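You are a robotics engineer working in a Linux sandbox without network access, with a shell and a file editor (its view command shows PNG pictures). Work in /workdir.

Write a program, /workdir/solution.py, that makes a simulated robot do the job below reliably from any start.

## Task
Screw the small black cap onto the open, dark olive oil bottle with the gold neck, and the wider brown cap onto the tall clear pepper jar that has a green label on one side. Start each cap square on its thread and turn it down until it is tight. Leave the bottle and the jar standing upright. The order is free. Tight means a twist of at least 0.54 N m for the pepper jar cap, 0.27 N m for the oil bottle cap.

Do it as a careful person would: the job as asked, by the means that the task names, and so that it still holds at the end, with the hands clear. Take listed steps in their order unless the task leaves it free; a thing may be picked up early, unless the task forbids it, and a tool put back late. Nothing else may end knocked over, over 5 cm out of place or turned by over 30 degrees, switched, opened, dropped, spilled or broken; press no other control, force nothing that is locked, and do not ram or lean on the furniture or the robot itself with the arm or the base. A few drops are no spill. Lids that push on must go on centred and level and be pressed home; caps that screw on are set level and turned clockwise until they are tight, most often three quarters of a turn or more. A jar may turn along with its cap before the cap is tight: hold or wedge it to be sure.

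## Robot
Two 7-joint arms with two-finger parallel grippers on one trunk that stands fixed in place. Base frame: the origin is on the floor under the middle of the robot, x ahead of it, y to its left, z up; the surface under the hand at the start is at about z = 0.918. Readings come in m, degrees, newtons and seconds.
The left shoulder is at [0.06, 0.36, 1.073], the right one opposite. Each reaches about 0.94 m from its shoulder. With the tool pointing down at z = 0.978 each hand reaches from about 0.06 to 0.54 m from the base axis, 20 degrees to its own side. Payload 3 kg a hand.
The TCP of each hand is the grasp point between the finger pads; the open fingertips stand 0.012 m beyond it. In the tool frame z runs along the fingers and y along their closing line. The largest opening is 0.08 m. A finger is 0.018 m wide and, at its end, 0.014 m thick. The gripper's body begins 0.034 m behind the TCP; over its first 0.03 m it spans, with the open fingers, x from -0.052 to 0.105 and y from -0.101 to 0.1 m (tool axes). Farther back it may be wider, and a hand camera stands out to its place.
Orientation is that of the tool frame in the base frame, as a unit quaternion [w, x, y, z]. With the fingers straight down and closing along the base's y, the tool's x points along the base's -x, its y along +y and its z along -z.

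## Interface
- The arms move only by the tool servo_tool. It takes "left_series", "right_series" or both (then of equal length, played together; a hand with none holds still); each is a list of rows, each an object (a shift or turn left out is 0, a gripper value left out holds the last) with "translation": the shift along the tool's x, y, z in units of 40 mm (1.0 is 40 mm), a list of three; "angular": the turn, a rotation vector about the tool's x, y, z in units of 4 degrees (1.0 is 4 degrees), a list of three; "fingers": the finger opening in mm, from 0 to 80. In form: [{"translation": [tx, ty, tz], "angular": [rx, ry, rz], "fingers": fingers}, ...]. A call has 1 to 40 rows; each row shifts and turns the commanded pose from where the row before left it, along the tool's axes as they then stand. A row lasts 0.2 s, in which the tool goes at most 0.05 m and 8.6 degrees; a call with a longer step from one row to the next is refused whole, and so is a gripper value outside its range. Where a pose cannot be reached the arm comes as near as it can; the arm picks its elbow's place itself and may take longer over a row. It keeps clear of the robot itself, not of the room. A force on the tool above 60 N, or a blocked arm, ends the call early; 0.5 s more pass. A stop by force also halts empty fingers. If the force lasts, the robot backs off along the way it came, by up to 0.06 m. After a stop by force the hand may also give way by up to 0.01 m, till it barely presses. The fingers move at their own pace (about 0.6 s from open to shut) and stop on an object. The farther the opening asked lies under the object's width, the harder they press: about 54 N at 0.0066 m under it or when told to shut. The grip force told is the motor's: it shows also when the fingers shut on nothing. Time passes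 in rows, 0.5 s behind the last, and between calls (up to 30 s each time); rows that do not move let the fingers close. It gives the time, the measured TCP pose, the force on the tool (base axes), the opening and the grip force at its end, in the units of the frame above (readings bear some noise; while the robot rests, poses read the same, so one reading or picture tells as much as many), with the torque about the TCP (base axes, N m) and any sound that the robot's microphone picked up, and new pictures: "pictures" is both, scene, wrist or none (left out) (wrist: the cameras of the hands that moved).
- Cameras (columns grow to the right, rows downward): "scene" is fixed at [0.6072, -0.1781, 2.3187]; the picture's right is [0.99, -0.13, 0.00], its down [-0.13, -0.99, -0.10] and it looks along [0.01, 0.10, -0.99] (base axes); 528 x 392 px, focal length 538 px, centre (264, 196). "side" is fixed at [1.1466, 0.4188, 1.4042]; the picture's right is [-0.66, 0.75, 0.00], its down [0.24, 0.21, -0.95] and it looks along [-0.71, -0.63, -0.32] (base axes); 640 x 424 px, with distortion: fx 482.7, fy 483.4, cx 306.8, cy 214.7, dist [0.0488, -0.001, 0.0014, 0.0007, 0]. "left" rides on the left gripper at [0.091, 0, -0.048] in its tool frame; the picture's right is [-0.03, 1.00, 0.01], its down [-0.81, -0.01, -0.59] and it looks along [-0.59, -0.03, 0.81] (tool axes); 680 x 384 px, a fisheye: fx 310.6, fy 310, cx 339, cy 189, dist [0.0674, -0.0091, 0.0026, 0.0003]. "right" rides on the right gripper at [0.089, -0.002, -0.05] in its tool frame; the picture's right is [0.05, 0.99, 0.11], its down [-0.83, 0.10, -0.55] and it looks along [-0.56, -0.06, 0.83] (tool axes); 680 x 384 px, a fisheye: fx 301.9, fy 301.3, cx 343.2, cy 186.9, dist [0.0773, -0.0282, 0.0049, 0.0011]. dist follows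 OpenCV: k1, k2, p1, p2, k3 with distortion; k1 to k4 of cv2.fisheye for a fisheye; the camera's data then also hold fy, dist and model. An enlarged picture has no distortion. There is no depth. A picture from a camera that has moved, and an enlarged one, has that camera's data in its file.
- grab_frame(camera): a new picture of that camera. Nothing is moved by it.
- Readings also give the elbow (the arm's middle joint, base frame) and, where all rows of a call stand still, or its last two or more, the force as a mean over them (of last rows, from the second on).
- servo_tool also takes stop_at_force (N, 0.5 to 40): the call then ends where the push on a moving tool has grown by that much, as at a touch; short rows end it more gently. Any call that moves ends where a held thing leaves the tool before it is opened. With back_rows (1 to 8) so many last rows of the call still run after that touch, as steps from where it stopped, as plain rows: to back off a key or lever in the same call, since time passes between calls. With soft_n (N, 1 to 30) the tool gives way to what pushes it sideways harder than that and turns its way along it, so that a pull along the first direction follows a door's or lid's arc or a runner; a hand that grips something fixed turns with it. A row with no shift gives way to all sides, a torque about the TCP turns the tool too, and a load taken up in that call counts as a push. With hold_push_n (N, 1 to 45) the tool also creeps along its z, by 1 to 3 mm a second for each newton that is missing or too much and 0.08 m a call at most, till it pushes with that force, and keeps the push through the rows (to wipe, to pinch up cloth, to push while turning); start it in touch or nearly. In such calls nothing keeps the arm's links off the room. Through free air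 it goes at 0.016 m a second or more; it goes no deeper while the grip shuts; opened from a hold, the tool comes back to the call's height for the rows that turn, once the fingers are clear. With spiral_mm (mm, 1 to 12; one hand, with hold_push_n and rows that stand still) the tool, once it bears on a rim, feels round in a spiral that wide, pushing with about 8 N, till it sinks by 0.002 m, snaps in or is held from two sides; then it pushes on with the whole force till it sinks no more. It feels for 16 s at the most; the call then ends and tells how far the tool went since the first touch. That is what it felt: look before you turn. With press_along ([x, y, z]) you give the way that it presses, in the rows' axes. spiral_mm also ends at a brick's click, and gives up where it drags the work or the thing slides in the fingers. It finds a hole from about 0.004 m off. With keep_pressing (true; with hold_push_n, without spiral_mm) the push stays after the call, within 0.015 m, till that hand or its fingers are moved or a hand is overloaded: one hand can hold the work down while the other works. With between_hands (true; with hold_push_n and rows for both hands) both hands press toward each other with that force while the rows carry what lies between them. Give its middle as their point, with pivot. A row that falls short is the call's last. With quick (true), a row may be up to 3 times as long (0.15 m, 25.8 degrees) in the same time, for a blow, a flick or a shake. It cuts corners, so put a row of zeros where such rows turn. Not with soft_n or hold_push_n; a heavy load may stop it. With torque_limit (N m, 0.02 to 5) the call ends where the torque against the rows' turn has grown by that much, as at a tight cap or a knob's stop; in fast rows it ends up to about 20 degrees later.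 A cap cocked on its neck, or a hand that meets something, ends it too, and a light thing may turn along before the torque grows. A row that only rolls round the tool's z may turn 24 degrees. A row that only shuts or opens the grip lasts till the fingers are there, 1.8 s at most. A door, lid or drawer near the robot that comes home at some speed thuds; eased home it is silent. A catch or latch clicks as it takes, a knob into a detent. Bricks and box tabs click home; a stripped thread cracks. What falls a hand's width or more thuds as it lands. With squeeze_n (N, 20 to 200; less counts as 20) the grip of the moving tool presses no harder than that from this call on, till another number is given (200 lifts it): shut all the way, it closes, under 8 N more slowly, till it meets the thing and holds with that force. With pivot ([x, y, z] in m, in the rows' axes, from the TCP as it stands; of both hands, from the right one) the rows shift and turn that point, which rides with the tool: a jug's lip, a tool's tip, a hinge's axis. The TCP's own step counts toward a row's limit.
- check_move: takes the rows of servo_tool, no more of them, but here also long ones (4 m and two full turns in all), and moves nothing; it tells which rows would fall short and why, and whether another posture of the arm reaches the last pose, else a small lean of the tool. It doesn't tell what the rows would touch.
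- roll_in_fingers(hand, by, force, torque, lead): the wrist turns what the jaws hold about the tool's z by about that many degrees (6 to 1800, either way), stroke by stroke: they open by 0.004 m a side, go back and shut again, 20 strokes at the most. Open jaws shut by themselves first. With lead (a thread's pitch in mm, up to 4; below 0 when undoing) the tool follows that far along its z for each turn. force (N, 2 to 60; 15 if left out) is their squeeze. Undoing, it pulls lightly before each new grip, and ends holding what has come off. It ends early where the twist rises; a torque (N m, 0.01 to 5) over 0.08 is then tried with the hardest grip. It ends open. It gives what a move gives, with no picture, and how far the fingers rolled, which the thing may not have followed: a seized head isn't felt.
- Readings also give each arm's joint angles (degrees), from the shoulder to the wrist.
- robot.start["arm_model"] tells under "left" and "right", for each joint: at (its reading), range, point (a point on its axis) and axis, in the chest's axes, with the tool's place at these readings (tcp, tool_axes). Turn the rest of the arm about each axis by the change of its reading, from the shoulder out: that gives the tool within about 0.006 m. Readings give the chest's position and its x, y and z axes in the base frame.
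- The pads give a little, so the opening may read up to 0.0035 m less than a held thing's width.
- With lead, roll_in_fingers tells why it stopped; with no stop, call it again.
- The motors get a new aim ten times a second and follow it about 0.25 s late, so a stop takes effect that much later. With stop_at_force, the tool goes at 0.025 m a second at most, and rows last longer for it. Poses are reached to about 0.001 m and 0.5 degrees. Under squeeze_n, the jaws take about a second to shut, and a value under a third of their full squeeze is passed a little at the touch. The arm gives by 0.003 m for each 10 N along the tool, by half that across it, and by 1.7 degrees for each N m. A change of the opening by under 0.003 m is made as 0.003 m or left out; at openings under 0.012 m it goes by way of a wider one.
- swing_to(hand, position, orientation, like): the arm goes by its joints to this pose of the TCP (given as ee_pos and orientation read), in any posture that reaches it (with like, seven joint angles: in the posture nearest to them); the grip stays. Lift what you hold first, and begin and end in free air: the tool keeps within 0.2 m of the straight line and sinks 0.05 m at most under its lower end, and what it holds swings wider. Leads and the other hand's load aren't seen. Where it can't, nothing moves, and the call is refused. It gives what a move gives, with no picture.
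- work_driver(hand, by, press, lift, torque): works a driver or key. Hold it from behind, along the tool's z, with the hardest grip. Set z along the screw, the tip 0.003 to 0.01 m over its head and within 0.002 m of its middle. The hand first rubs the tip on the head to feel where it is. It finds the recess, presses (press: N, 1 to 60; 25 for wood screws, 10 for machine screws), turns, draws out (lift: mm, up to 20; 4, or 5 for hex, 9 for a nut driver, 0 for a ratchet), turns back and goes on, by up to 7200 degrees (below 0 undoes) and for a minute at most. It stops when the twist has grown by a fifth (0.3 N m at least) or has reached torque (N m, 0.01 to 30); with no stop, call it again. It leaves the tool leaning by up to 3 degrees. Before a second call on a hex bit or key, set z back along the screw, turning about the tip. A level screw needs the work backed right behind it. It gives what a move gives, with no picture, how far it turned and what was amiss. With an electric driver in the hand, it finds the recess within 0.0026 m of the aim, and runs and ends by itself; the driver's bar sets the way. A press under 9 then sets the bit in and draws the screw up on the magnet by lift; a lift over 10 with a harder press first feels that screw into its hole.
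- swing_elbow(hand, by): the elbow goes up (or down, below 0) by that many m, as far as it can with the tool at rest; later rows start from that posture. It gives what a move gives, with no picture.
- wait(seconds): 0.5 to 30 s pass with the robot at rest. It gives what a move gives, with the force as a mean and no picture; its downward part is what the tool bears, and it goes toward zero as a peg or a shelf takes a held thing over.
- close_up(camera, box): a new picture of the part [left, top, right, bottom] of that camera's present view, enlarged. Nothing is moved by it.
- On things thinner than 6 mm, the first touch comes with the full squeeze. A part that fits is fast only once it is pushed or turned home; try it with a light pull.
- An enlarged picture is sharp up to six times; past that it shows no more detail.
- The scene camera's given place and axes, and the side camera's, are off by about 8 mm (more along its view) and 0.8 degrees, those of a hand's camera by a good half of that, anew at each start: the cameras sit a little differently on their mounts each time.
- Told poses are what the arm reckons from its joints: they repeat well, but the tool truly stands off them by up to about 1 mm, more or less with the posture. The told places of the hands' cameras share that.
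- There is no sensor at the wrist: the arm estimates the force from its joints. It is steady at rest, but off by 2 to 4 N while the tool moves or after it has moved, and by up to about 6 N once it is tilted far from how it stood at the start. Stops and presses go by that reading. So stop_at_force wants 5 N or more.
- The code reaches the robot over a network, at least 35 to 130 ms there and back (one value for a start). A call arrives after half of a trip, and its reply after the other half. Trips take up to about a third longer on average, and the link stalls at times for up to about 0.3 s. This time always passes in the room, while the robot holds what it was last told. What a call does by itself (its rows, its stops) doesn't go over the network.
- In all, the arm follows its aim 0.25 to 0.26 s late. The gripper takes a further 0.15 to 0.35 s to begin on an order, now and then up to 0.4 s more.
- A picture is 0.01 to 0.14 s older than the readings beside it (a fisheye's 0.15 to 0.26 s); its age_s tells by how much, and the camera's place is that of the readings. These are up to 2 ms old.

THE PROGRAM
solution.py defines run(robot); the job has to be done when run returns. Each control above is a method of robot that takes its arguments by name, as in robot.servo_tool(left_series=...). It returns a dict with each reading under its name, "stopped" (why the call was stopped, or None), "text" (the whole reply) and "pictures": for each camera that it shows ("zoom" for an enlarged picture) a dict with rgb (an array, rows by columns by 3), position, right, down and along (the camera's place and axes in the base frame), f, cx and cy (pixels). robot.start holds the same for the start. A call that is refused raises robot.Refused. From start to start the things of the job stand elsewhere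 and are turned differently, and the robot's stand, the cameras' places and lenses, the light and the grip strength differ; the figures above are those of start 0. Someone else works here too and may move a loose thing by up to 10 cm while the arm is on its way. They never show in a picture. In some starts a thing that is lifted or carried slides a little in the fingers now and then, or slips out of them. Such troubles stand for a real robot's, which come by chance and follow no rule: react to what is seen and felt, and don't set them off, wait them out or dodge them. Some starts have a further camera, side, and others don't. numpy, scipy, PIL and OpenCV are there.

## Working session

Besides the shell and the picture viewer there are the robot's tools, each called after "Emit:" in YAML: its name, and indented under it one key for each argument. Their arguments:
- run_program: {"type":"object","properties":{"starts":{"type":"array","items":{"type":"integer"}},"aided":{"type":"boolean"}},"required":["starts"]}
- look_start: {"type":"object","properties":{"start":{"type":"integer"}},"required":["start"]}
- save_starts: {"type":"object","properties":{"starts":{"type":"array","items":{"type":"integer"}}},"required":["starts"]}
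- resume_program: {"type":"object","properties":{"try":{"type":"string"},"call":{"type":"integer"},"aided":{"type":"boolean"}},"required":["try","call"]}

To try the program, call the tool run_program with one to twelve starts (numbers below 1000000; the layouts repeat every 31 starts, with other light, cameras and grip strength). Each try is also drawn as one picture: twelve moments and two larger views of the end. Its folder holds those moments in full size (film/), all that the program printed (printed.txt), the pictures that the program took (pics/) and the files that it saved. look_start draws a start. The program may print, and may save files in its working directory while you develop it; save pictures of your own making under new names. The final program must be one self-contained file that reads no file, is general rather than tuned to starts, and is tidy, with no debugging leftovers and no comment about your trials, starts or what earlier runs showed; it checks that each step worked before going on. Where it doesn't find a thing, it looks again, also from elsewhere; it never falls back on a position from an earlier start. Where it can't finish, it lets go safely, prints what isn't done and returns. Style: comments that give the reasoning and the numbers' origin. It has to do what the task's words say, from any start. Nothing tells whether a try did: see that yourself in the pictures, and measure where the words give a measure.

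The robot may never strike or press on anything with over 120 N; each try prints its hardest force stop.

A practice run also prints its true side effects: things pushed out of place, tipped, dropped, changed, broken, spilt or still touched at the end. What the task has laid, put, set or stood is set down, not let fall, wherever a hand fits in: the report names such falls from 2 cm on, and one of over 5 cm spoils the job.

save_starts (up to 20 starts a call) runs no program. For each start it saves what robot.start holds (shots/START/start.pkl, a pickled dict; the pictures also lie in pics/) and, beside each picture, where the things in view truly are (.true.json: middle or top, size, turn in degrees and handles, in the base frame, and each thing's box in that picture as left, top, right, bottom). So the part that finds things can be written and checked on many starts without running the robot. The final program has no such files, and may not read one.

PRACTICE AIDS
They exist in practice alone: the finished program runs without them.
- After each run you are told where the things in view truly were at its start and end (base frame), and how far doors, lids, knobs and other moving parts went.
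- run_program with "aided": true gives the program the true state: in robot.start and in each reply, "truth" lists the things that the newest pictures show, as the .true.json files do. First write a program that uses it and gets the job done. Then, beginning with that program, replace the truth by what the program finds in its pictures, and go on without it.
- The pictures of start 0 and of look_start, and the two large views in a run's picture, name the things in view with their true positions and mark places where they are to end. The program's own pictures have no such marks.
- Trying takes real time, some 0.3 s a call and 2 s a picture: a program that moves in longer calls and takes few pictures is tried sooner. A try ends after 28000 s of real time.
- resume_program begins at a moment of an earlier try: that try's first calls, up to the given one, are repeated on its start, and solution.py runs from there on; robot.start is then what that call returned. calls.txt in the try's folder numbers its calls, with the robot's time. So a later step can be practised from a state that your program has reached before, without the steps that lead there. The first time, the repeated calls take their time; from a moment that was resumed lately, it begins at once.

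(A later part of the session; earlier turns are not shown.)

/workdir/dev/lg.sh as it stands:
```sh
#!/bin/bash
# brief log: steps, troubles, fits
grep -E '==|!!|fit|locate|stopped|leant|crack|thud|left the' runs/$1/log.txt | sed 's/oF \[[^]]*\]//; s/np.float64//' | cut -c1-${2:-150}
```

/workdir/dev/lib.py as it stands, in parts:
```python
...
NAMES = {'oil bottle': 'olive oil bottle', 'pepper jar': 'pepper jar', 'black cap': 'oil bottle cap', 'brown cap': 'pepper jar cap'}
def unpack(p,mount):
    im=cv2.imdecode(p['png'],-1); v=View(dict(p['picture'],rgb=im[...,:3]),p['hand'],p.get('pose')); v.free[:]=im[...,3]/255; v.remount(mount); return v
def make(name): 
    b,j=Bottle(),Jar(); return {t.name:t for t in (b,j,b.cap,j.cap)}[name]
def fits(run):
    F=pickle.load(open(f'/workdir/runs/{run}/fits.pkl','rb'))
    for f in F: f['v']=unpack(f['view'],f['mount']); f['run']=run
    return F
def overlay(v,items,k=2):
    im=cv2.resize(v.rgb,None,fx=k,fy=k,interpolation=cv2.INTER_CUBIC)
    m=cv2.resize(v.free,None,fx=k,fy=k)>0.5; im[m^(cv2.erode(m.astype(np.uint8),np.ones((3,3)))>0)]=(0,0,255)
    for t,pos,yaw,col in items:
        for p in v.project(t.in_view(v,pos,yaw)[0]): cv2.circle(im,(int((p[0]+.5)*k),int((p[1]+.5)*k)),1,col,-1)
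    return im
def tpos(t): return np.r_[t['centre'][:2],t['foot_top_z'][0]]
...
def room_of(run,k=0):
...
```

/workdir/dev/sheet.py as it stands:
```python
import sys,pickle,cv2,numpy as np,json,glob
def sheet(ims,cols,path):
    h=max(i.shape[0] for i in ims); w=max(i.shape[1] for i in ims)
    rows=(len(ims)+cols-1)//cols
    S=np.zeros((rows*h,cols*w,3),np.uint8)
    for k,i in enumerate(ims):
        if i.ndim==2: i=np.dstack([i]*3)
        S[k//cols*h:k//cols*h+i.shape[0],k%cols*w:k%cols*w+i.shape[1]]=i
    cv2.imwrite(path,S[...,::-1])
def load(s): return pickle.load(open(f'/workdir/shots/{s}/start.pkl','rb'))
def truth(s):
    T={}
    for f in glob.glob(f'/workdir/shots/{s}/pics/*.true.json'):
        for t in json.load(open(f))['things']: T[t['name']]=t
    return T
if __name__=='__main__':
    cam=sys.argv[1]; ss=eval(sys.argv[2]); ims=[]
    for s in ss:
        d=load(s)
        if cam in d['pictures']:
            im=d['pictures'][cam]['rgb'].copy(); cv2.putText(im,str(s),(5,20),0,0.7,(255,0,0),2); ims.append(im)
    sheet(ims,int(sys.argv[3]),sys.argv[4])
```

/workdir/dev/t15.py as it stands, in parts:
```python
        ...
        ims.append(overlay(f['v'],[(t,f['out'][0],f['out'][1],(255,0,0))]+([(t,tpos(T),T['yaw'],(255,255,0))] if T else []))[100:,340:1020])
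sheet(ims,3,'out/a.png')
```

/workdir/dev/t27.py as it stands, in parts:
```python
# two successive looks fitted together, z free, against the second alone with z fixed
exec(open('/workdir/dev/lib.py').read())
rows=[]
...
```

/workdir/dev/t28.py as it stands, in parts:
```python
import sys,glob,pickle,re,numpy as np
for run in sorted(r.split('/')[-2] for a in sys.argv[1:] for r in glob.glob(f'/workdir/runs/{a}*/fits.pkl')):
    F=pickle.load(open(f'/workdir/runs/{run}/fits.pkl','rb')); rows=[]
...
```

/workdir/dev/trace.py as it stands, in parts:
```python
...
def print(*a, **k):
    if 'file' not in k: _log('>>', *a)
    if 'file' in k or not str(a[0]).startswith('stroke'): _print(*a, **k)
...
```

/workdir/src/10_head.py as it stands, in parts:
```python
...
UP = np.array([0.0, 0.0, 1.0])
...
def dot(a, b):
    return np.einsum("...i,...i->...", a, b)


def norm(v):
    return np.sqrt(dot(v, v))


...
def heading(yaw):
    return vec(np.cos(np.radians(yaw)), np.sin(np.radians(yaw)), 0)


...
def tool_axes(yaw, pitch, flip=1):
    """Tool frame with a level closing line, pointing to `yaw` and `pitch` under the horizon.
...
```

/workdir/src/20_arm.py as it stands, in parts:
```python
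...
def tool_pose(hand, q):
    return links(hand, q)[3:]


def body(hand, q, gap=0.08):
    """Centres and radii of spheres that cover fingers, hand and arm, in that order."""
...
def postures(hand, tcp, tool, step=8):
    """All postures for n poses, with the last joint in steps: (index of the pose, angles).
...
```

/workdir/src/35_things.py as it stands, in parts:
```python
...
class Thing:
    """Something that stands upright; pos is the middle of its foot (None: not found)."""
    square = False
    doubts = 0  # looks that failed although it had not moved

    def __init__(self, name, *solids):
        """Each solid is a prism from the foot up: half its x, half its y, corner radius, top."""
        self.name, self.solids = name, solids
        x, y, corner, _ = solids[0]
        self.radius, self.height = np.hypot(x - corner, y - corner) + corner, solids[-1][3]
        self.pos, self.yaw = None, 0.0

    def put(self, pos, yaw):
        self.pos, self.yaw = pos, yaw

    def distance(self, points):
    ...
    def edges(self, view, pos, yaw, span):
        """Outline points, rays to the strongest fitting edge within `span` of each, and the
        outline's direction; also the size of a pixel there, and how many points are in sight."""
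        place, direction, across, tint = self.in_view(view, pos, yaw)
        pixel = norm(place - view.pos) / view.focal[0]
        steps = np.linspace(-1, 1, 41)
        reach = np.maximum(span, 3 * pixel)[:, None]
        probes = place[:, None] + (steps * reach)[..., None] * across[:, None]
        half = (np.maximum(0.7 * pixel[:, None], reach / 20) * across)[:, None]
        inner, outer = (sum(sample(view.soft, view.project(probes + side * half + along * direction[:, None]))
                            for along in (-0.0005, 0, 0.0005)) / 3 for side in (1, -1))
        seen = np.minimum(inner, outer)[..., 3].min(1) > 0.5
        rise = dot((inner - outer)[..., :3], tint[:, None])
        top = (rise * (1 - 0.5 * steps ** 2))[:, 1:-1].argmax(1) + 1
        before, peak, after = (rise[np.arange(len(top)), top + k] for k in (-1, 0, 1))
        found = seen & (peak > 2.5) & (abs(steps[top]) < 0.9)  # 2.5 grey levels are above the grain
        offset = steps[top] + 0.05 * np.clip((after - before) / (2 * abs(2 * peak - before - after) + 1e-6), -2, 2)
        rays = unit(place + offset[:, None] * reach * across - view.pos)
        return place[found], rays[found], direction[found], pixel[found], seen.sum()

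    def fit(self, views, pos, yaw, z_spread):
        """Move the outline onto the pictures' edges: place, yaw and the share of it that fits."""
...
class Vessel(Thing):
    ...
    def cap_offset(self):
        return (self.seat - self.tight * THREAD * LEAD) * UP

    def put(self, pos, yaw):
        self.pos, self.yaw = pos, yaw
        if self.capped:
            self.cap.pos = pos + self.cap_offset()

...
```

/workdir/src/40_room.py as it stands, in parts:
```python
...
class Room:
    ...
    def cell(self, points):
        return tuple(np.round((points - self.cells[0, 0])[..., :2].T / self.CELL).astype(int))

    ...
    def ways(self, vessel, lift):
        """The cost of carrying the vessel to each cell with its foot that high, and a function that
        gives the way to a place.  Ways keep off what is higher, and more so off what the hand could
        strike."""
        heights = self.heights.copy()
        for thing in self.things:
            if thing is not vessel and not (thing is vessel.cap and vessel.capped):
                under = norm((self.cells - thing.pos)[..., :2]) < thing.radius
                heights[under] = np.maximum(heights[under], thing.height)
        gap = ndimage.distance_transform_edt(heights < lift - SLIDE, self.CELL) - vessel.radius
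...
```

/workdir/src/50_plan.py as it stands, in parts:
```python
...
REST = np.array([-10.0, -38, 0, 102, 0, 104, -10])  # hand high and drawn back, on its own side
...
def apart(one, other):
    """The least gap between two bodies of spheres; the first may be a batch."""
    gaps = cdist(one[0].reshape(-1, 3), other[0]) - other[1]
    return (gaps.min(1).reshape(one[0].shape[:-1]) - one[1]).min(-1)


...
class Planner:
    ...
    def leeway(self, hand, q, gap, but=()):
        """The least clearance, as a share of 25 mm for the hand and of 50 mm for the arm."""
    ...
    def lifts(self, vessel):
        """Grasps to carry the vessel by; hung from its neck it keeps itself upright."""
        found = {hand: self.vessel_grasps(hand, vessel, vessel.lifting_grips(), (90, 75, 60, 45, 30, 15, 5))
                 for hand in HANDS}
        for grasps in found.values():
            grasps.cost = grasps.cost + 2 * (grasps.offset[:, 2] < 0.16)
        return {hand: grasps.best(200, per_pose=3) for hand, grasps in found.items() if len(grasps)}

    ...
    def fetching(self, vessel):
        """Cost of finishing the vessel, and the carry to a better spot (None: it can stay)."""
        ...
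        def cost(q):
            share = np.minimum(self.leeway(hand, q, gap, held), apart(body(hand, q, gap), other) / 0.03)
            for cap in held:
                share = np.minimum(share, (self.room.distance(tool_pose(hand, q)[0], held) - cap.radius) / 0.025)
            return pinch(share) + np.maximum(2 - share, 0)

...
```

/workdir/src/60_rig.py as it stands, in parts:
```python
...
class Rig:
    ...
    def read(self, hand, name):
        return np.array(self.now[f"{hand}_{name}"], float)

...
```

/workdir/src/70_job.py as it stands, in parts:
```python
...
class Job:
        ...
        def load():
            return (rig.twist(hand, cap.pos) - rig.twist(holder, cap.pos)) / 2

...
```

```bash
cd /workdir && export OMP_NUM_THREADS=1 OPENBLAS_NUM_THREADS=1 && cat > dev/t29.py <<'E'
exec(open('/workdir/dev/lib.py').read())
P,(b,j,bc,jc)=room_of('025_start4')
b.put(np.array([.65,-.25,.9231]),0); q=np.array([104.,47,-76,96,-63,-2,-70])
for x in np.linspace(q,REST,12):
    C,r=body('left',x); print(x.round(),tool_pose('left',x)[0],'leeway %.2f other %.3f'%(P.leeway('left',x,.08),apart((C,r),body('right',REST))),(P.room.distance(C)-r).min().round(3))
E
python dev/t29.py; dev/lg.sh 025_start4 | grep -E '==|!!'
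```

```text
[104.  47. -76.  96. -63.  -2. -70.] [ 0.5727 -0.2274  1.1513] leeway 1.70 other 0.232 0.063
[ 94.  39. -69.  97. -57.   8. -65.] [ 0.6589 -0.1355  1.1667] leeway 1.60 other 0.265 0.04
[ 83.  32. -62.  97. -52.  17. -59.] [ 0.7193 -0.0324  1.1815] leeway 1.70 other 0.300 0.128
[ 73.  24. -55.  98. -46.  27. -54.] [0.7525 0.0731 1.197 ] leeway 1.70 other 0.354 0.135
[ 63.  16. -48.  98. -40.  37. -48.] [0.7596 0.173  1.2152] leeway 1.70 other 0.417 0.121
[ 52.   8. -41.  99. -34.  46. -43.] [0.7436 0.2616 1.2382] leeway 1.70 other 0.454 0.07
[ 42.   1. -35.  99. -29.  56. -37.] [0.7081 0.3349 1.267 ] leeway 1.70 other 0.478 0.082
[ 31.  -7. -28. 100. -23.  65. -32.] [0.6565 0.3908 1.3013] leeway 1.70 other 0.471 0.133
[ 21. -15. -21. 100. -17.  75. -26.] [0.5921 0.4276 1.339 ] leeway 1.70 other 0.466 0.135
[ 11. -23. -14. 101. -11.  85. -21.] [0.5186 0.444  1.3764] leeway 1.70 other 0.462 0.137
[  0. -30.  -7. 101.  -6.  94. -15.] [0.4405 0.4393 1.4087] leeway 1.70 other 0.461 0.141
[-10. -38.   0. 102.   0. 104. -10.] [0.3639 0.4136 1.431 ] leeway 1.70 other 0.441 0.147
   0 == SURVEY [ 0.52  0.2   1.48 15.   60.  ]
 171 == CARRY oil bottle [l y15 p15 f-1 h0.208 c1.2 ] [ 0.65   -0.25    0.9231] 0.027
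 171 == TAKE oil bottle [l y15 p15 f-1 h0.208 c1.2 ] 0.08
 264 == TAKE black cap [r y30 p70 f-1 h0.017 c1.1 ] 0.054400000000000004
 274 !! TROUBLE no clear way for the left arm
 274 == WITHDRAW
 284 !! TROUBLE no clear way for the left arm
 284 == SURVEY [ 0.52  0.2   1.48 15.   60.  ]
 305 !! TROUBLE servo_tool was refused: row 1 steps farther than a row can; nothing moved
 305 == WITHDRAW
 319 == SURVEY [ 0.52  0.2   1.48 15.   60.  ]
 395 == TAKE black cap [r y30 p70 f-1 h0.017 c1.1 ] 0.054400000000000004
 437 == SEAT oil bottle
 482 == TIGHTEN oil bottle
 483 == TAKE oil bottle [l y-105 p15 f1 h0.135 c0.9 ] 0.08
 507 == TAKE black cap [r y135 p90 f1 h0.015 c0.8 120.0] 0.054400000000000004
 651 == CARRY pepper jar [l y-41 p15 f-1 h0.130 c3.8 ] [0.74   0.04   0.9232] 0.077
 651 == TAKE pepper jar [l y-41 p15 f-1 h0.130 c3.8 ] 0.08
 728 == TAKE brown cap [l y-120 p80 f1 h0.016 c0.7 ] 0.08
 749 == SEAT pepper jar
 779 == TIGHTEN pepper jar
 780 == TAKE pepper jar [r y109 p25 f1 h0.105 c1.7 ] 0.08
 804 == TAKE brown cap [l y-45 p80 f1 h0.016 c1.9 60.0] 0.08
 931 == PUT_BACK pepper jar
 933 == CARRY pepper jar [l y17 p45 f1 h0.192 c1.1 ] [0.7284 0.3746 0.9231] 0.077
 933 == TAKE pepper jar [l y17 p45 f1 h0.192 c1.1 ] 0.08
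 988 == PUT_BACK oil bottle
 989 == CARRY oil bottle [l y-36 p15 f-1 h0.240 c0.6 ] [0.95   0.1823 0.923 ] 0.027
 989 == TAKE oil bottle [l y-36 p15 f-1 h0.240 c0.6 ] 0.08
1050 == WITHDRAW
```

```bash
cd /workdir && for s in 7 15; do echo == $s; dev/lg.sh 025_start$s 170| grep -v pads | grep -B3 -A8 -m1 'brown cap is not where' ; dev/lg.sh 025_start$s 170| grep 'locate brown'; done; echo == 10;  dev/lg.sh 025_start10 | grep -E '==|!!|locate oil|locate pep'
```

```text
== 7
 640 fit pepper jar 1 [ 0.6069 -0.151   0.9113] moved [-0.1  0.7  0.4] yaw 307.0 share 0.65 ERR [ 0.9 -0.  -0.7] yaw -1.0 tilt 0
 650   #157 t331 servo l 8 {'stop_at_force': 6} [ 0.6065 -0.151   1.1069] yaw -135.5 F [0.5, -0.7, 2.4] Tz 0.04  oTz 0.16 gap 0.0612 54.8   stopped in row 8 (left hand): 
 656 fit brown cap 1 [ 0.6043 -0.149   1.0913] moved [-2.6  2.1  1. ] yaw 0.0 share 0.33 ERR [-2.7  3.   0.3] yaw -30.0 tilt 0
 656 !! TROUBLE the brown cap is not where it should be
 656 == WITHDRAW
 662 == SURVEY [ 0.52  0.2   1.48 15.   60.  ]
 719 locate oil bottle [0.6837 0.2519 0.9119] yaw -1.6 share 0.81 ERR [ 0.7  1.9 -0.1] yaw -147.6 tilt 0
 727 locate pepper jar [ 0.6079 -0.1503  0.9113] yaw 308.1 share 0.81 ERR [ 0.9  1.7 -0.7] yaw 0.1 tilt 0
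 728 locate brown cap [ 0.6153 -0.026   0.9216] yaw 0.0 share 0.29 
 728 fit brown cap 20 [ 0.6078 -0.1503  1.0904] moved [-0.1  0.1  0.2] yaw 0.0 share 0.90 
 728 fit oil bottle 20 [0.6839 0.2518 0.9116] moved [ 0.2 -0.   0. ] yaw -1.6 share 0.81 ERR [ 0.9  1.8 -0.4] yaw -147.6 tilt 0
 728 fit pepper jar 20 [ 0.6078 -0.1503  0.9116] moved [-0.1 -0.  -0. ] yaw 308.2 share 0.80 ERR [ 0.8  1.7 -0.4] yaw 0.2 tilt 0
 151 locate brown cap [0.7051 0.1768 0.9116] yaw 0.0 share 0.99 
 728 locate brown cap [ 0.6153 -0.026   0.9216] yaw 0.0 share 0.29 
== 15
 466 fit pepper jar 1 [ 0.5818 -0.042   0.9226] moved [0.1 0.1 0.4] yaw 228.1 share 0.81 ERR [-0.2  0.   0.6] yaw -0.9 tilt 0
 471 == TAKE brown cap [r y-135 p80 f-1 h0.016 c2.2 40.0] 0.08
 484 fit brown cap 1 [ 0.5818 -0.0434  1.101 ] moved [ 0.1 -1.4 -0.6] yaw 0.0 share 0.49 ERR [-0.2 -1.4 -0. ] yaw 159.0 tilt 0
 484 !! TROUBLE the brown cap is not where it should be
 484 == WITHDRAW
 499 == SURVEY [ 0.52  0.2   1.48 15.   60.  ]
 563 locate oil bottle [0.4696 0.0054 0.9221] yaw 0.0 share 0.79 ERR [-0.4 -0.6  0.1] yaw -17.0 tilt 0
 571 locate pepper jar [ 0.5825 -0.0423  0.9219] yaw 228.8 share 0.77 ERR [ 0.5 -0.3 -0.1] yaw -0.2 tilt 0
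 572 locate brown cap [0.8642 0.1322 0.9319] yaw 0.0 share 0.35 ERR [ 282.2  174.2 -169.1] yaw 159.0 tilt 0
 572 fit brown cap 20 [ 0.5824 -0.0423  1.101 ] moved [-0.   0.   0.1] yaw 0.0 share 0.85 ERR [ 0.4 -0.3  0. ] yaw 159.0 tilt 0
 573 fit oil bottle 20 [0.4697 0.0054 0.922 ] moved [ 0. -0.  0.] yaw 0.0 share 0.78 ERR [-0.3 -0.6  0. ] yaw -17.0 tilt 0
 573 fit pepper jar 20 [ 0.5824 -0.0423  0.922 ] moved [-0.  0. -0.] yaw 228.8 share 0.77 ERR [ 0.4 -0.3  0. ] yaw -0.2 tilt 0
 112 locate brown cap [ 0.6868 -0.042   0.9205] yaw 0.0 share 0.77 
 572 locate brown cap [0.8642 0.1322 0.9319] yaw 0.0 share 0.35 ERR [ 282.2  174.2 -169.1] yaw 159.0 tilt 0
== 10
   0 == SURVEY [ 0.52  0.2   1.48 15.   60.  ]
 110 locate oil bottle [0.9169 0.1082 0.9112] yaw 0.0 share 0.70 ERR [ 0.9 -0.8  1.2] yaw 40.0 tilt 0
 151 locate pepper jar [0.8268 0.2296 0.9105] yaw 213.8 share 0.61 ERR [ 0.8 -0.4  0.5] yaw -0.2 tilt 0
 201 == CARRY pepper jar [l y-56 p60 f1 h0.187 c0.3 ] [0.54   0.28   0.9106] 0.027
 201 == TAKE pepper jar [l y-56 p60 f1 h0.187 c0.3 ] 0.08
 267 == TAKE brown cap [l y45 p60 f-1 h0.017 c2.5 ] 0.08
 289 == SEAT pepper jar
 331 == TIGHTEN pepper jar
 332 == TAKE pepper jar [l y-117 p5 f1 h0.130 c0.6 ] 0.08
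 351 == TAKE brown cap [r y75 p70 f1 h0.017 c2.5 60.0] 0.08
 481 !! TROUBLE no way to get both hands to the oil bottle
 481 == WITHDRAW
 491 == SURVEY [ 0.52  0.2   1.48 15.   60.  ]
 557 locate oil bottle [0.9188 0.1082 0.9103] yaw 0.0 share 0.75 ERR [ 2.8 -0.8  0.3] yaw 40.0 tilt 0
 568 locate pepper jar [0.5383 0.2827 0.9095] yaw 242.7 share 0.82 ERR [ 1.3  0.7 -0.5] yaw -0.3 tilt 0
 569 !! TROUBLE no way to get both hands to the oil bottle
 569 == WITHDRAW
 593 == SURVEY [ 0.52  0.2   1.48 15.   60.  ]
 656 locate oil bottle [0.9183 0.1086 0.9101] yaw 0.0 share 0.76 ERR [ 2.3 -0.4  0.1] yaw 40.0 tilt 0
 665 locate pepper jar [0.5379 0.2825 0.9095] yaw 242.9 share 0.84 ERR [ 0.9  0.5 -0.5] yaw -0.1 tilt 0
 672 == CARRY oil bottle [l y-45 p15 f1 h0.135 c8.3 ] [0.72   0.19   0.9095] 0.152
 672 == TAKE oil bottle [l y-45 p15 f1 h0.135 c8.3 ] 0.08
 782 == TAKE black cap [l y-150 p70 f-1 h0.017 c1.1 ] 0.054400000000000004
 799 == SEAT oil bottle
 901 == LAY_DOWN black cap
 925 !! TROUBLE the black cap did not go over the neck
 925 == WITHDRAW
 929 == SURVEY [ 0.52  0.2   1.48 15.   60.  ]
 990 locate oil bottle [0.7202 0.1896 0.9097] yaw -38.1 share 0.81 ERR [ 0.2  0.6 -0.3] yaw 39.9 tilt 0
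1000 locate pepper jar [0.5375 0.2833 0.9089] yaw 243.1 share 0.84 ERR [ 0.5  1.3 -1.1] yaw 0.1 tilt 0
1001 == TAKE black cap [l y-150 p70 f1 h0.017 c1.5 ] 0.054400000000000004
1038 == SEAT oil bottle
1089 == TIGHTEN oil bottle
1089 == TAKE oil bottle [r y90 p5 f1 h0.135 c0.6 ] 0.08
1108 == TAKE black cap [l y150 p90 f-1 h0.015 c0.8 120.0] 0.054400000000000004
1203 == PUT_BACK oil bottle
1204 == CARRY oil bottle [l y-83 p30 f1 h0.240 c1.0 ] [0.9101 0.1212 0.9107] 0.027
1204 == TAKE oil bottle [l y-83 p30 f1 h0.240 c1.0 ] 0.08
1240 == PUT_BACK pepper jar
1240 == CARRY pepper jar [l y-27 p60 f1 h0.192 c0.3 ] [0.8268 0.2296 0.9106] 0.027
1240 == TAKE pepper jar [l y-27 p60 f1 h0.192 c0.3 ] 0.08
1270 == WITHDRAW
```

```bash
cd /workdir && export OMP_NUM_THREADS=1 OPENBLAS_NUM_THREADS=1 && cat dev/t15.py; cat > dev/t31.py <<'E'
exec(open('/workdir/dev/lib.py').read())
# all single-view fits with low share
ims=[]
for run in sorted(r.split('/')[-2] for a in sys.argv[2:] for r in glob.glob(f'/workdir/runs/{a}*/fits.pkl')):
    for f in pickle.load(open(f'/workdir/runs/{run}/fits.pkl','rb')):
        if f['out'][2]<float(sys.argv[1]) and not ('cap' in f['name'] and f['gap']<{'black cap':.04,'brown cap':.07}[f['name']]) and f['out'][2]>0:
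            v=unpack(f['view'],f['mount']); t=make(f['name'])
            tr=f['truth']
            if isinstance(t,Vessel) and NAMES[t.cap.name] in tr: t.capped=norm(tpos(tr[NAMES[t.cap.name]])-f['pos']-t.cap_offset())<.006
            im=overlay(v,[(t,f['out'][0],f['out'][1],(0,255,0))],1); cv2.putText(im,'%s %d %s %.2f'%(run,f['n'],f['name'],f['out'][2]),(100,20),0,.6,(255,255,0),2); ims.append(im[:,90:590])
print(len(ims)); ims=ims[:12]; ims+=[ims[0]*0]*(-len(ims)%3)
cv2.imwrite('out/a.png',np.vstack([np.hstack(ims[i:i+3]) for i in range(0,len(ims),3)])[...,::-1])
E
python dev/t31.py .53 025
```

```text
exec(open('/workdir/dev/lib.py').read())
ims=[]
for f in fits(sys.argv[1]):
    if f['name']==sys.argv[2] and (len(sys.argv)<4 or eval(sys.argv[3],dict(n=f['n']))):
        t=make(f['name']); T=f['truth'].get(NAMES[f['name']]); print(f['n'],f['pose'][0],T)
        ims.append(overlay(f['v'],[(t,f['out'][0],f['out'][1],(255,0,0))]+([(t,tpos(T),T['yaw'],(255,255,0))] if T else []))[100:,340:1020])
sheet(ims,3,'out/a.png')
6
```

View /workdir/out/a.png

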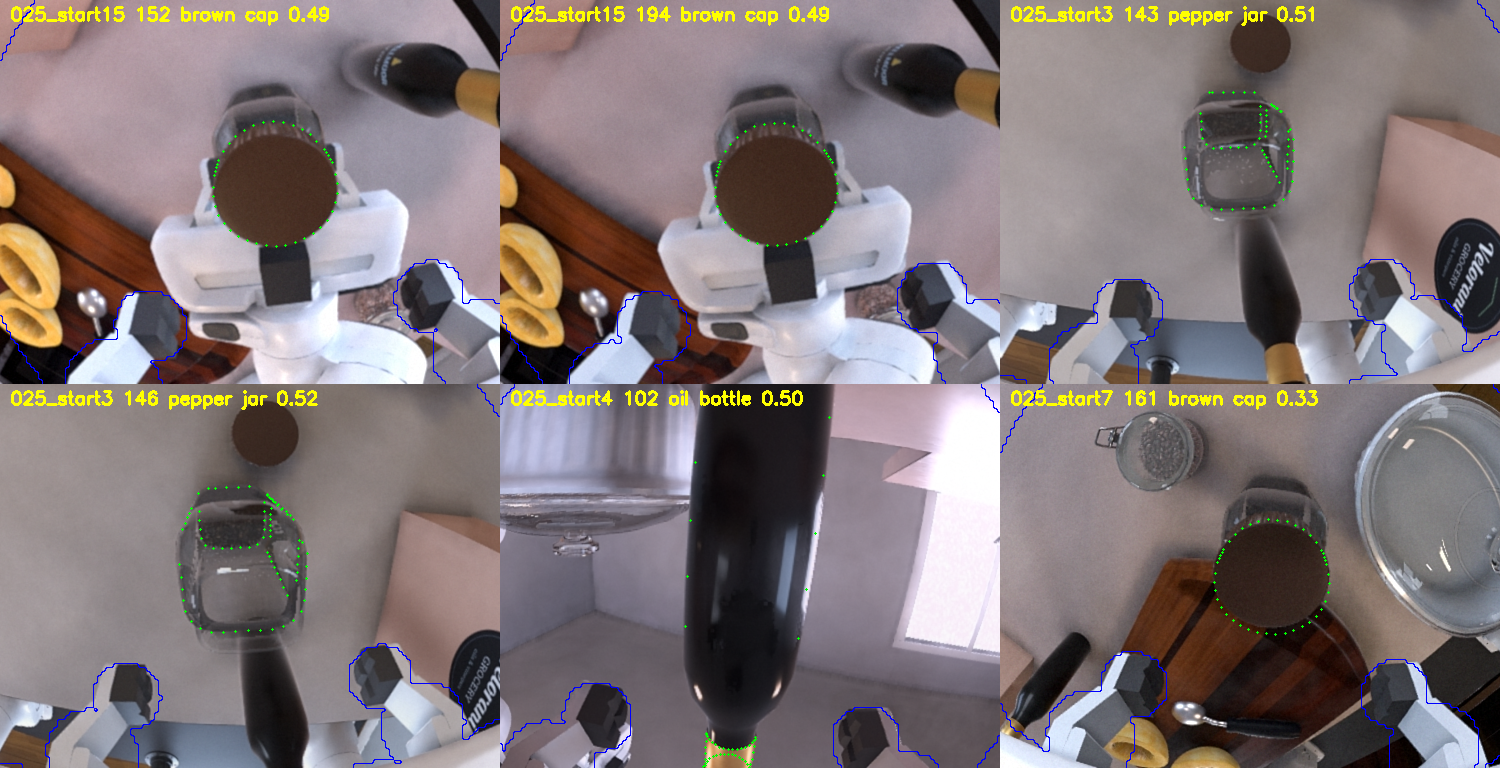

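```bash
cd /workdir && export OMP_NUM_THREADS=1 OPENBLAS_NUM_THREADS=1 && python - <<'E'
p='/workdir/src/35_things.py'; s=open(p).read()
s=s.replace('''        rise = dot((inner - outer)[..., :3], tint[:, None])
''','''        change = (inner - outer)[..., :3]
        rise = np.maximum(dot(change, tint[:, None]), self.any_contrast * norm(change))
''')
s=s.replace('''    square = False
    doubts = 0''','''    square = False
    any_contrast = 0  # what an edge counts for that is not of the expected colours
    doubts = 0''')
open(p,'w').write(s)
E
cat > dev/t32.py <<'E'
exec(open('/workdir/dev/lib.py').read())
res={}; rng=np.random.default_rng(0)
for run in sorted(r.split('/')[-2] for a in sys.argv[1:] for r in glob.glob(f'/workdir/runs/{a}*/fits.pkl')):
    for f in pickle.load(open(f'/workdir/runs/{run}/fits.pkl','rb')):
        T=f['truth'].get(NAMES[f['name']])
        if 'cap' in f['name'] and T and norm(tpos(T)-f['pos'])<.006:
            held=f['gap']<{'black cap':.04,'brown cap':.07}[f['name']]
            v=unpack(f['view'],f['mount']); t=make(f['name']); sh=[heading(rng.uniform(0,360))*rng.uniform(.02,.08) for _ in range(2)]
            for a in (0,.3,.5):
                t.any_contrast=a; p,_,s=t.fit([v],f['pos'],0,.001)
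                res.setdefault((f['name'],held,a),[]).append((norm((p-tpos(T))[:2])*1000,s,max(t.fit([v],f['pos']+d,0,.001)[2] for d in sh)))
for k,r in sorted(res.items()):
    r=np.array(r); print(k,len(r),'err rms %.2f max %.1f'%(np.sqrt((r[:,0]**2).mean()),r[:,0].max()),'share',np.sort(r[:,1])[:4].round(2),'chance',np.sort(r[:,2])[-4:].round(2))
E
python dev/t32.py 024 025
```

```text
('black cap', np.False_, 0) 83 err rms 1.28 max 4.1 share [0.5  0.57 0.61 0.65] chance [0.38 0.44 0.47 0.47]
('black cap', np.False_, 0.3) 83 err rms 1.29 max 4.1 share [0.5  0.63 0.63 0.65] chance [0.43 0.45 0.5  0.51]
('black cap', np.False_, 0.5) 83 err rms 1.28 max 3.3 share [0.63 0.63 0.65 0.69] chance [0.51 0.53 0.54 0.57]
('black cap', np.True_, 0) 57 err rms 1.86 max 8.8 share [0.   0.22 0.45 0.47] chance [0.49 0.5  0.53 0.85]
('black cap', np.True_, 0.3) 57 err rms 2.01 max 8.8 share [0.   0.22 0.45 0.45] chance [0.53 0.54 0.55 0.85]
('black cap', np.True_, 0.5) 57 err rms 1.69 max 4.7 share [0.4  0.43 0.45 0.48] chance [0.52 0.53 0.54 0.54]
('brown cap', np.False_, 0) 73 err rms 0.89 max 4.1 share [0.33 0.49 0.49 0.59] chance [0.31 0.33 0.33 0.46]
('brown cap', np.False_, 0.3) 73 err rms 0.71 max 1.7 share [0.67 0.67 0.7  0.73] chance [0.4  0.41 0.41 0.44]
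('brown cap', np.False_, 0.5) 73 err rms 0.71 max 1.7 share [0.71 0.74 0.78 0.78] chance [0.41 0.43 0.44 0.47]
('brown cap', np.True_, 0) 33 err rms 1.99 max 8.8 share [0.47 0.49 0.51 0.51] chance [0.3  0.3  0.32 0.37]
('brown cap', np.True_, 0.3) 33 err rms 1.75 max 7.7 share [0.5  0.55 0.57 0.65] chance [0.36 0.36 0.44 0.46]
('brown cap', np.True_, 0.5) 33 err rms 1.51 max 5.8 share [0.55 0.57 0.61 0.65] chance [0.4  0.47 0.47 0.47]
```

```bash
cd /workdir && export OMP_NUM_THREADS=1 OPENBLAS_NUM_THREADS=1 && cat > dev/t33.py <<'E'
exec(open('/workdir/dev/lib.py').read())
def draw(P,T,k=5):
    r=P.room; im=cv2.applyColorMap(np.uint8(np.clip(r.heights/.35,0,1)*255),cv2.COLORMAP_TURBO); im[r.heights==0]=40; im[(r.heights==0)&(r.bare>0)]=130
    im=cv2.resize(im[15:125,30:175],None,fx=k,fy=k,interpolation=cv2.INTER_NEAREST)
    for t in T: cv2.circle(im,(int((t.pos[1]*100+70.5)*k),int((t.pos[0]*100-14.5)*k)),int(t.radius*100*k),(255,255,255),1)
    return im
if __name__=='__main__':
    ims=[draw(*room_of(sys.argv[1],k)) for k in map(int,sys.argv[2:])]
    sc=cv2.imread(sorted(glob.glob(f'runs/{sys.argv[1]}/pics/*scene*.png')+glob.glob(f'shots/{sys.argv[1].split("start")[1]}/pics/*scene*.png'))[0])
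    cv2.imwrite('out/a.png',np.hstack(ims+[cv2.resize(sc,(740,550))]))
E
python dev/t33.py 025_start10 1; cat > dev/t29.py <<'E'
exec(open('/workdir/dev/lib.py').read())
P,(b,j,bc,jc)=room_of('025_start10',1); j.capped=j.tight=True; j.put(j.pos,j.yaw)
L=P.lifts(b); print({h:(len(g),g.cost[:3]) for h,g in L.items()})
for n in ('work','carrying'):
    def w(self,*a,f=getattr(Planner,n),n=n):
        r=f(self,*a); print(n,a[0].pos if n=='work' else (a[2][-1],a[3]),r if n=='work' else r[0]); return r
    setattr(Planner,n,w)
print(P.fetching(b)[0])
E
python dev/t29.py | head -50
```

```text
{}
work [0.9196 0.1084 0.9095] inf
inf
```

View /workdir/out/a.png

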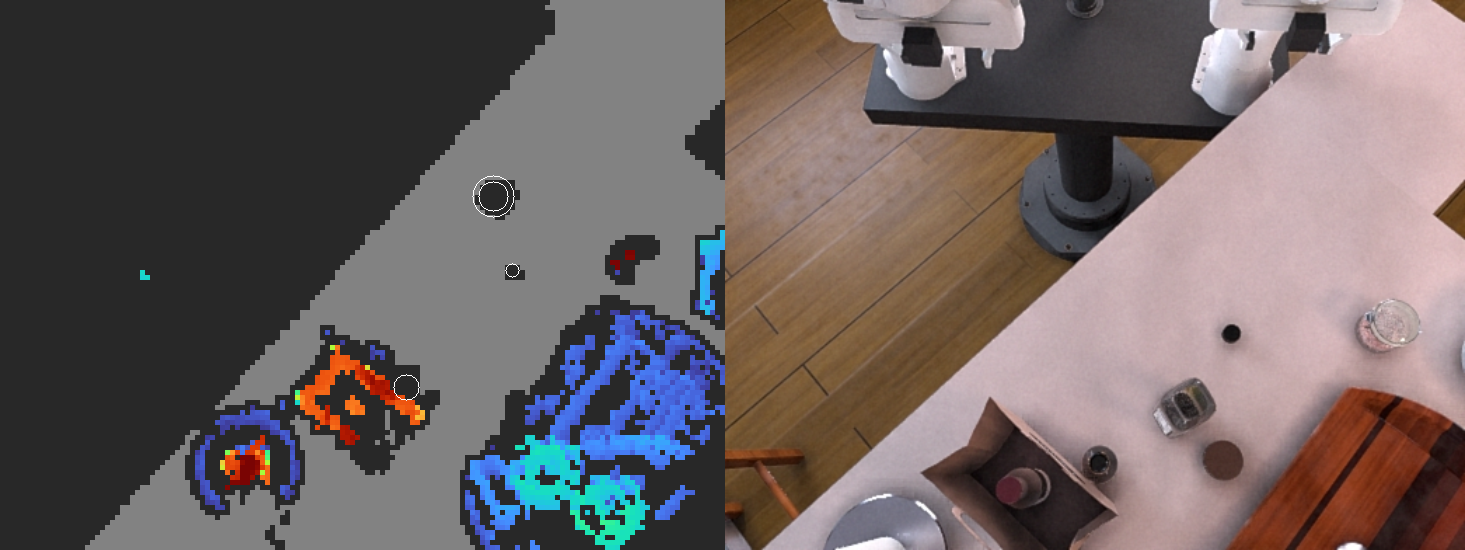

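```bash
cd /workdir && export OMP_NUM_THREADS=1 OPENBLAS_NUM_THREADS=1 && cat > dev/t29.py <<'E'
exec(open('/workdir/dev/lib.py').read())
for k in (0,1,2):
  P,(b,j,bc,jc)=room_of('025_start10',k); j.capped=j.tight=True; j.put(np.array([.54,.28,.91]),j.yaw)
  c=P.room.cell(b.pos); 
  if k==1: print((P.room.heights[c[0]-5:c[0]+7,c[1]-7:c[1]+6]*100).round().astype(int))
  for h in (.135,.208,.234):
    out=[]
    for yaw in (-75,-60,-45,-30):
        _,q=postures('left',b.pos+h*UP,tool_axes([yaw]*2,15,[1,-1])); lw=P.leeway('left',q,.08,[b]); l2=P.leeway('left',q,.05,[b]); out.append('%d: %.2f/%.2f'%(yaw,lw.max(),l2.max()) if len(q) else '-')
    print(k,b.pos,h,out)
E
python dev/t29.py; python - <<'E'
import cv2,glob,numpy as np
f=sorted(glob.glob('/workdir/runs/025_start10/pics/*.png')); 
import pickle
F=pickle.load(open('/workdir/runs/025_start10/fits.pkl','rb'))
ims=[cv2.imdecode(x['view']['png'],-1)[:,:,2::-1] for x in F if x['name']=='oil bottle' and x['pos'][0]>.9]
cv2.imwrite('/workdir/out/a.png',np.hstack([ims[0],ims[-1]]))
E
```

```text
0 [0.9176 0.1082 0.9107] 0.135 ['-', '-60: -0.45/-0.25', '-45: -0.22/-0.12', '-30: -0.22/-0.47']
0 [0.9176 0.1082 0.9107] 0.208 ['-', '-60: -0.29/-0.25', '-45: -0.22/-0.12', '-30: -0.22/-0.47']
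0 [0.9176 0.1082 0.9107] 0.234 ['-', '-60: -0.19/-0.25', '-45: -0.14/-0.05', '-30: -0.06/-0.16']
[[ 0  0  0  0  0  0  0  0  0  0  0  0  0]
 [ 0  0  0  0  0  0  0  0  0  0  0  0  0]
 [29  0  0  0  0  0  0  0  0  0  0  0  0]
 [34 29 29  0  0  0  0  0  0  0  0  0  0]
 [34 33 33 33  0  0  0  0  0  0  0  0  0]
 [33 33 33 33  0  0  0  0  0  0  0  0  0]
 [32 33 33 34 33  0  0  0  0  0  0  0  0]
 [ 0  0 32 31 33 30 29  0  0  0  0  0  0]
 [ 0  0  0 30 29 28 28 28 29  0  0  0  0]
 [ 0  0  0  0  0 28 28 28 28 24  0  0  0]
 [ 0  0  0  0  0  0 27 29 29 28 24  0  0]
 [ 0  0  0  0  0  0  0  0 28 23 24  0  0]]
1 [0.9196 0.1084 0.9095] 0.135 ['-', '-60: -0.47/-0.31', '-45: 0.02/0.02', '-30: -0.16/-0.01']
1 [0.9196 0.1084 0.9095] 0.208 ['-', '-60: -0.47/-0.31', '-45: 0.02/0.02', '-30: -0.16/-0.01']
1 [0.9196 0.1084 0.9095] 0.234 ['-', '-60: -0.47/-0.31', '-45: 0.02/0.02', '-30: -0.16/-0.01']
2 [0.9189 0.1087 0.9095] 0.135 ['-', '-60: -0.46/-0.36', '-45: 0.04/-0.08', '-30: -0.11/0.01']
2 [0.9189 0.1087 0.9095] 0.208 ['-', '-60: -0.46/-0.36', '-45: 0.04/-0.08', '-30: -0.06/0.01']
2 [0.9189 0.1087 0.9095] 0.234 ['-', '-60: -0.46/-0.36', '-45: 0.04/-0.08', '-30: 0.02/0.01']
```

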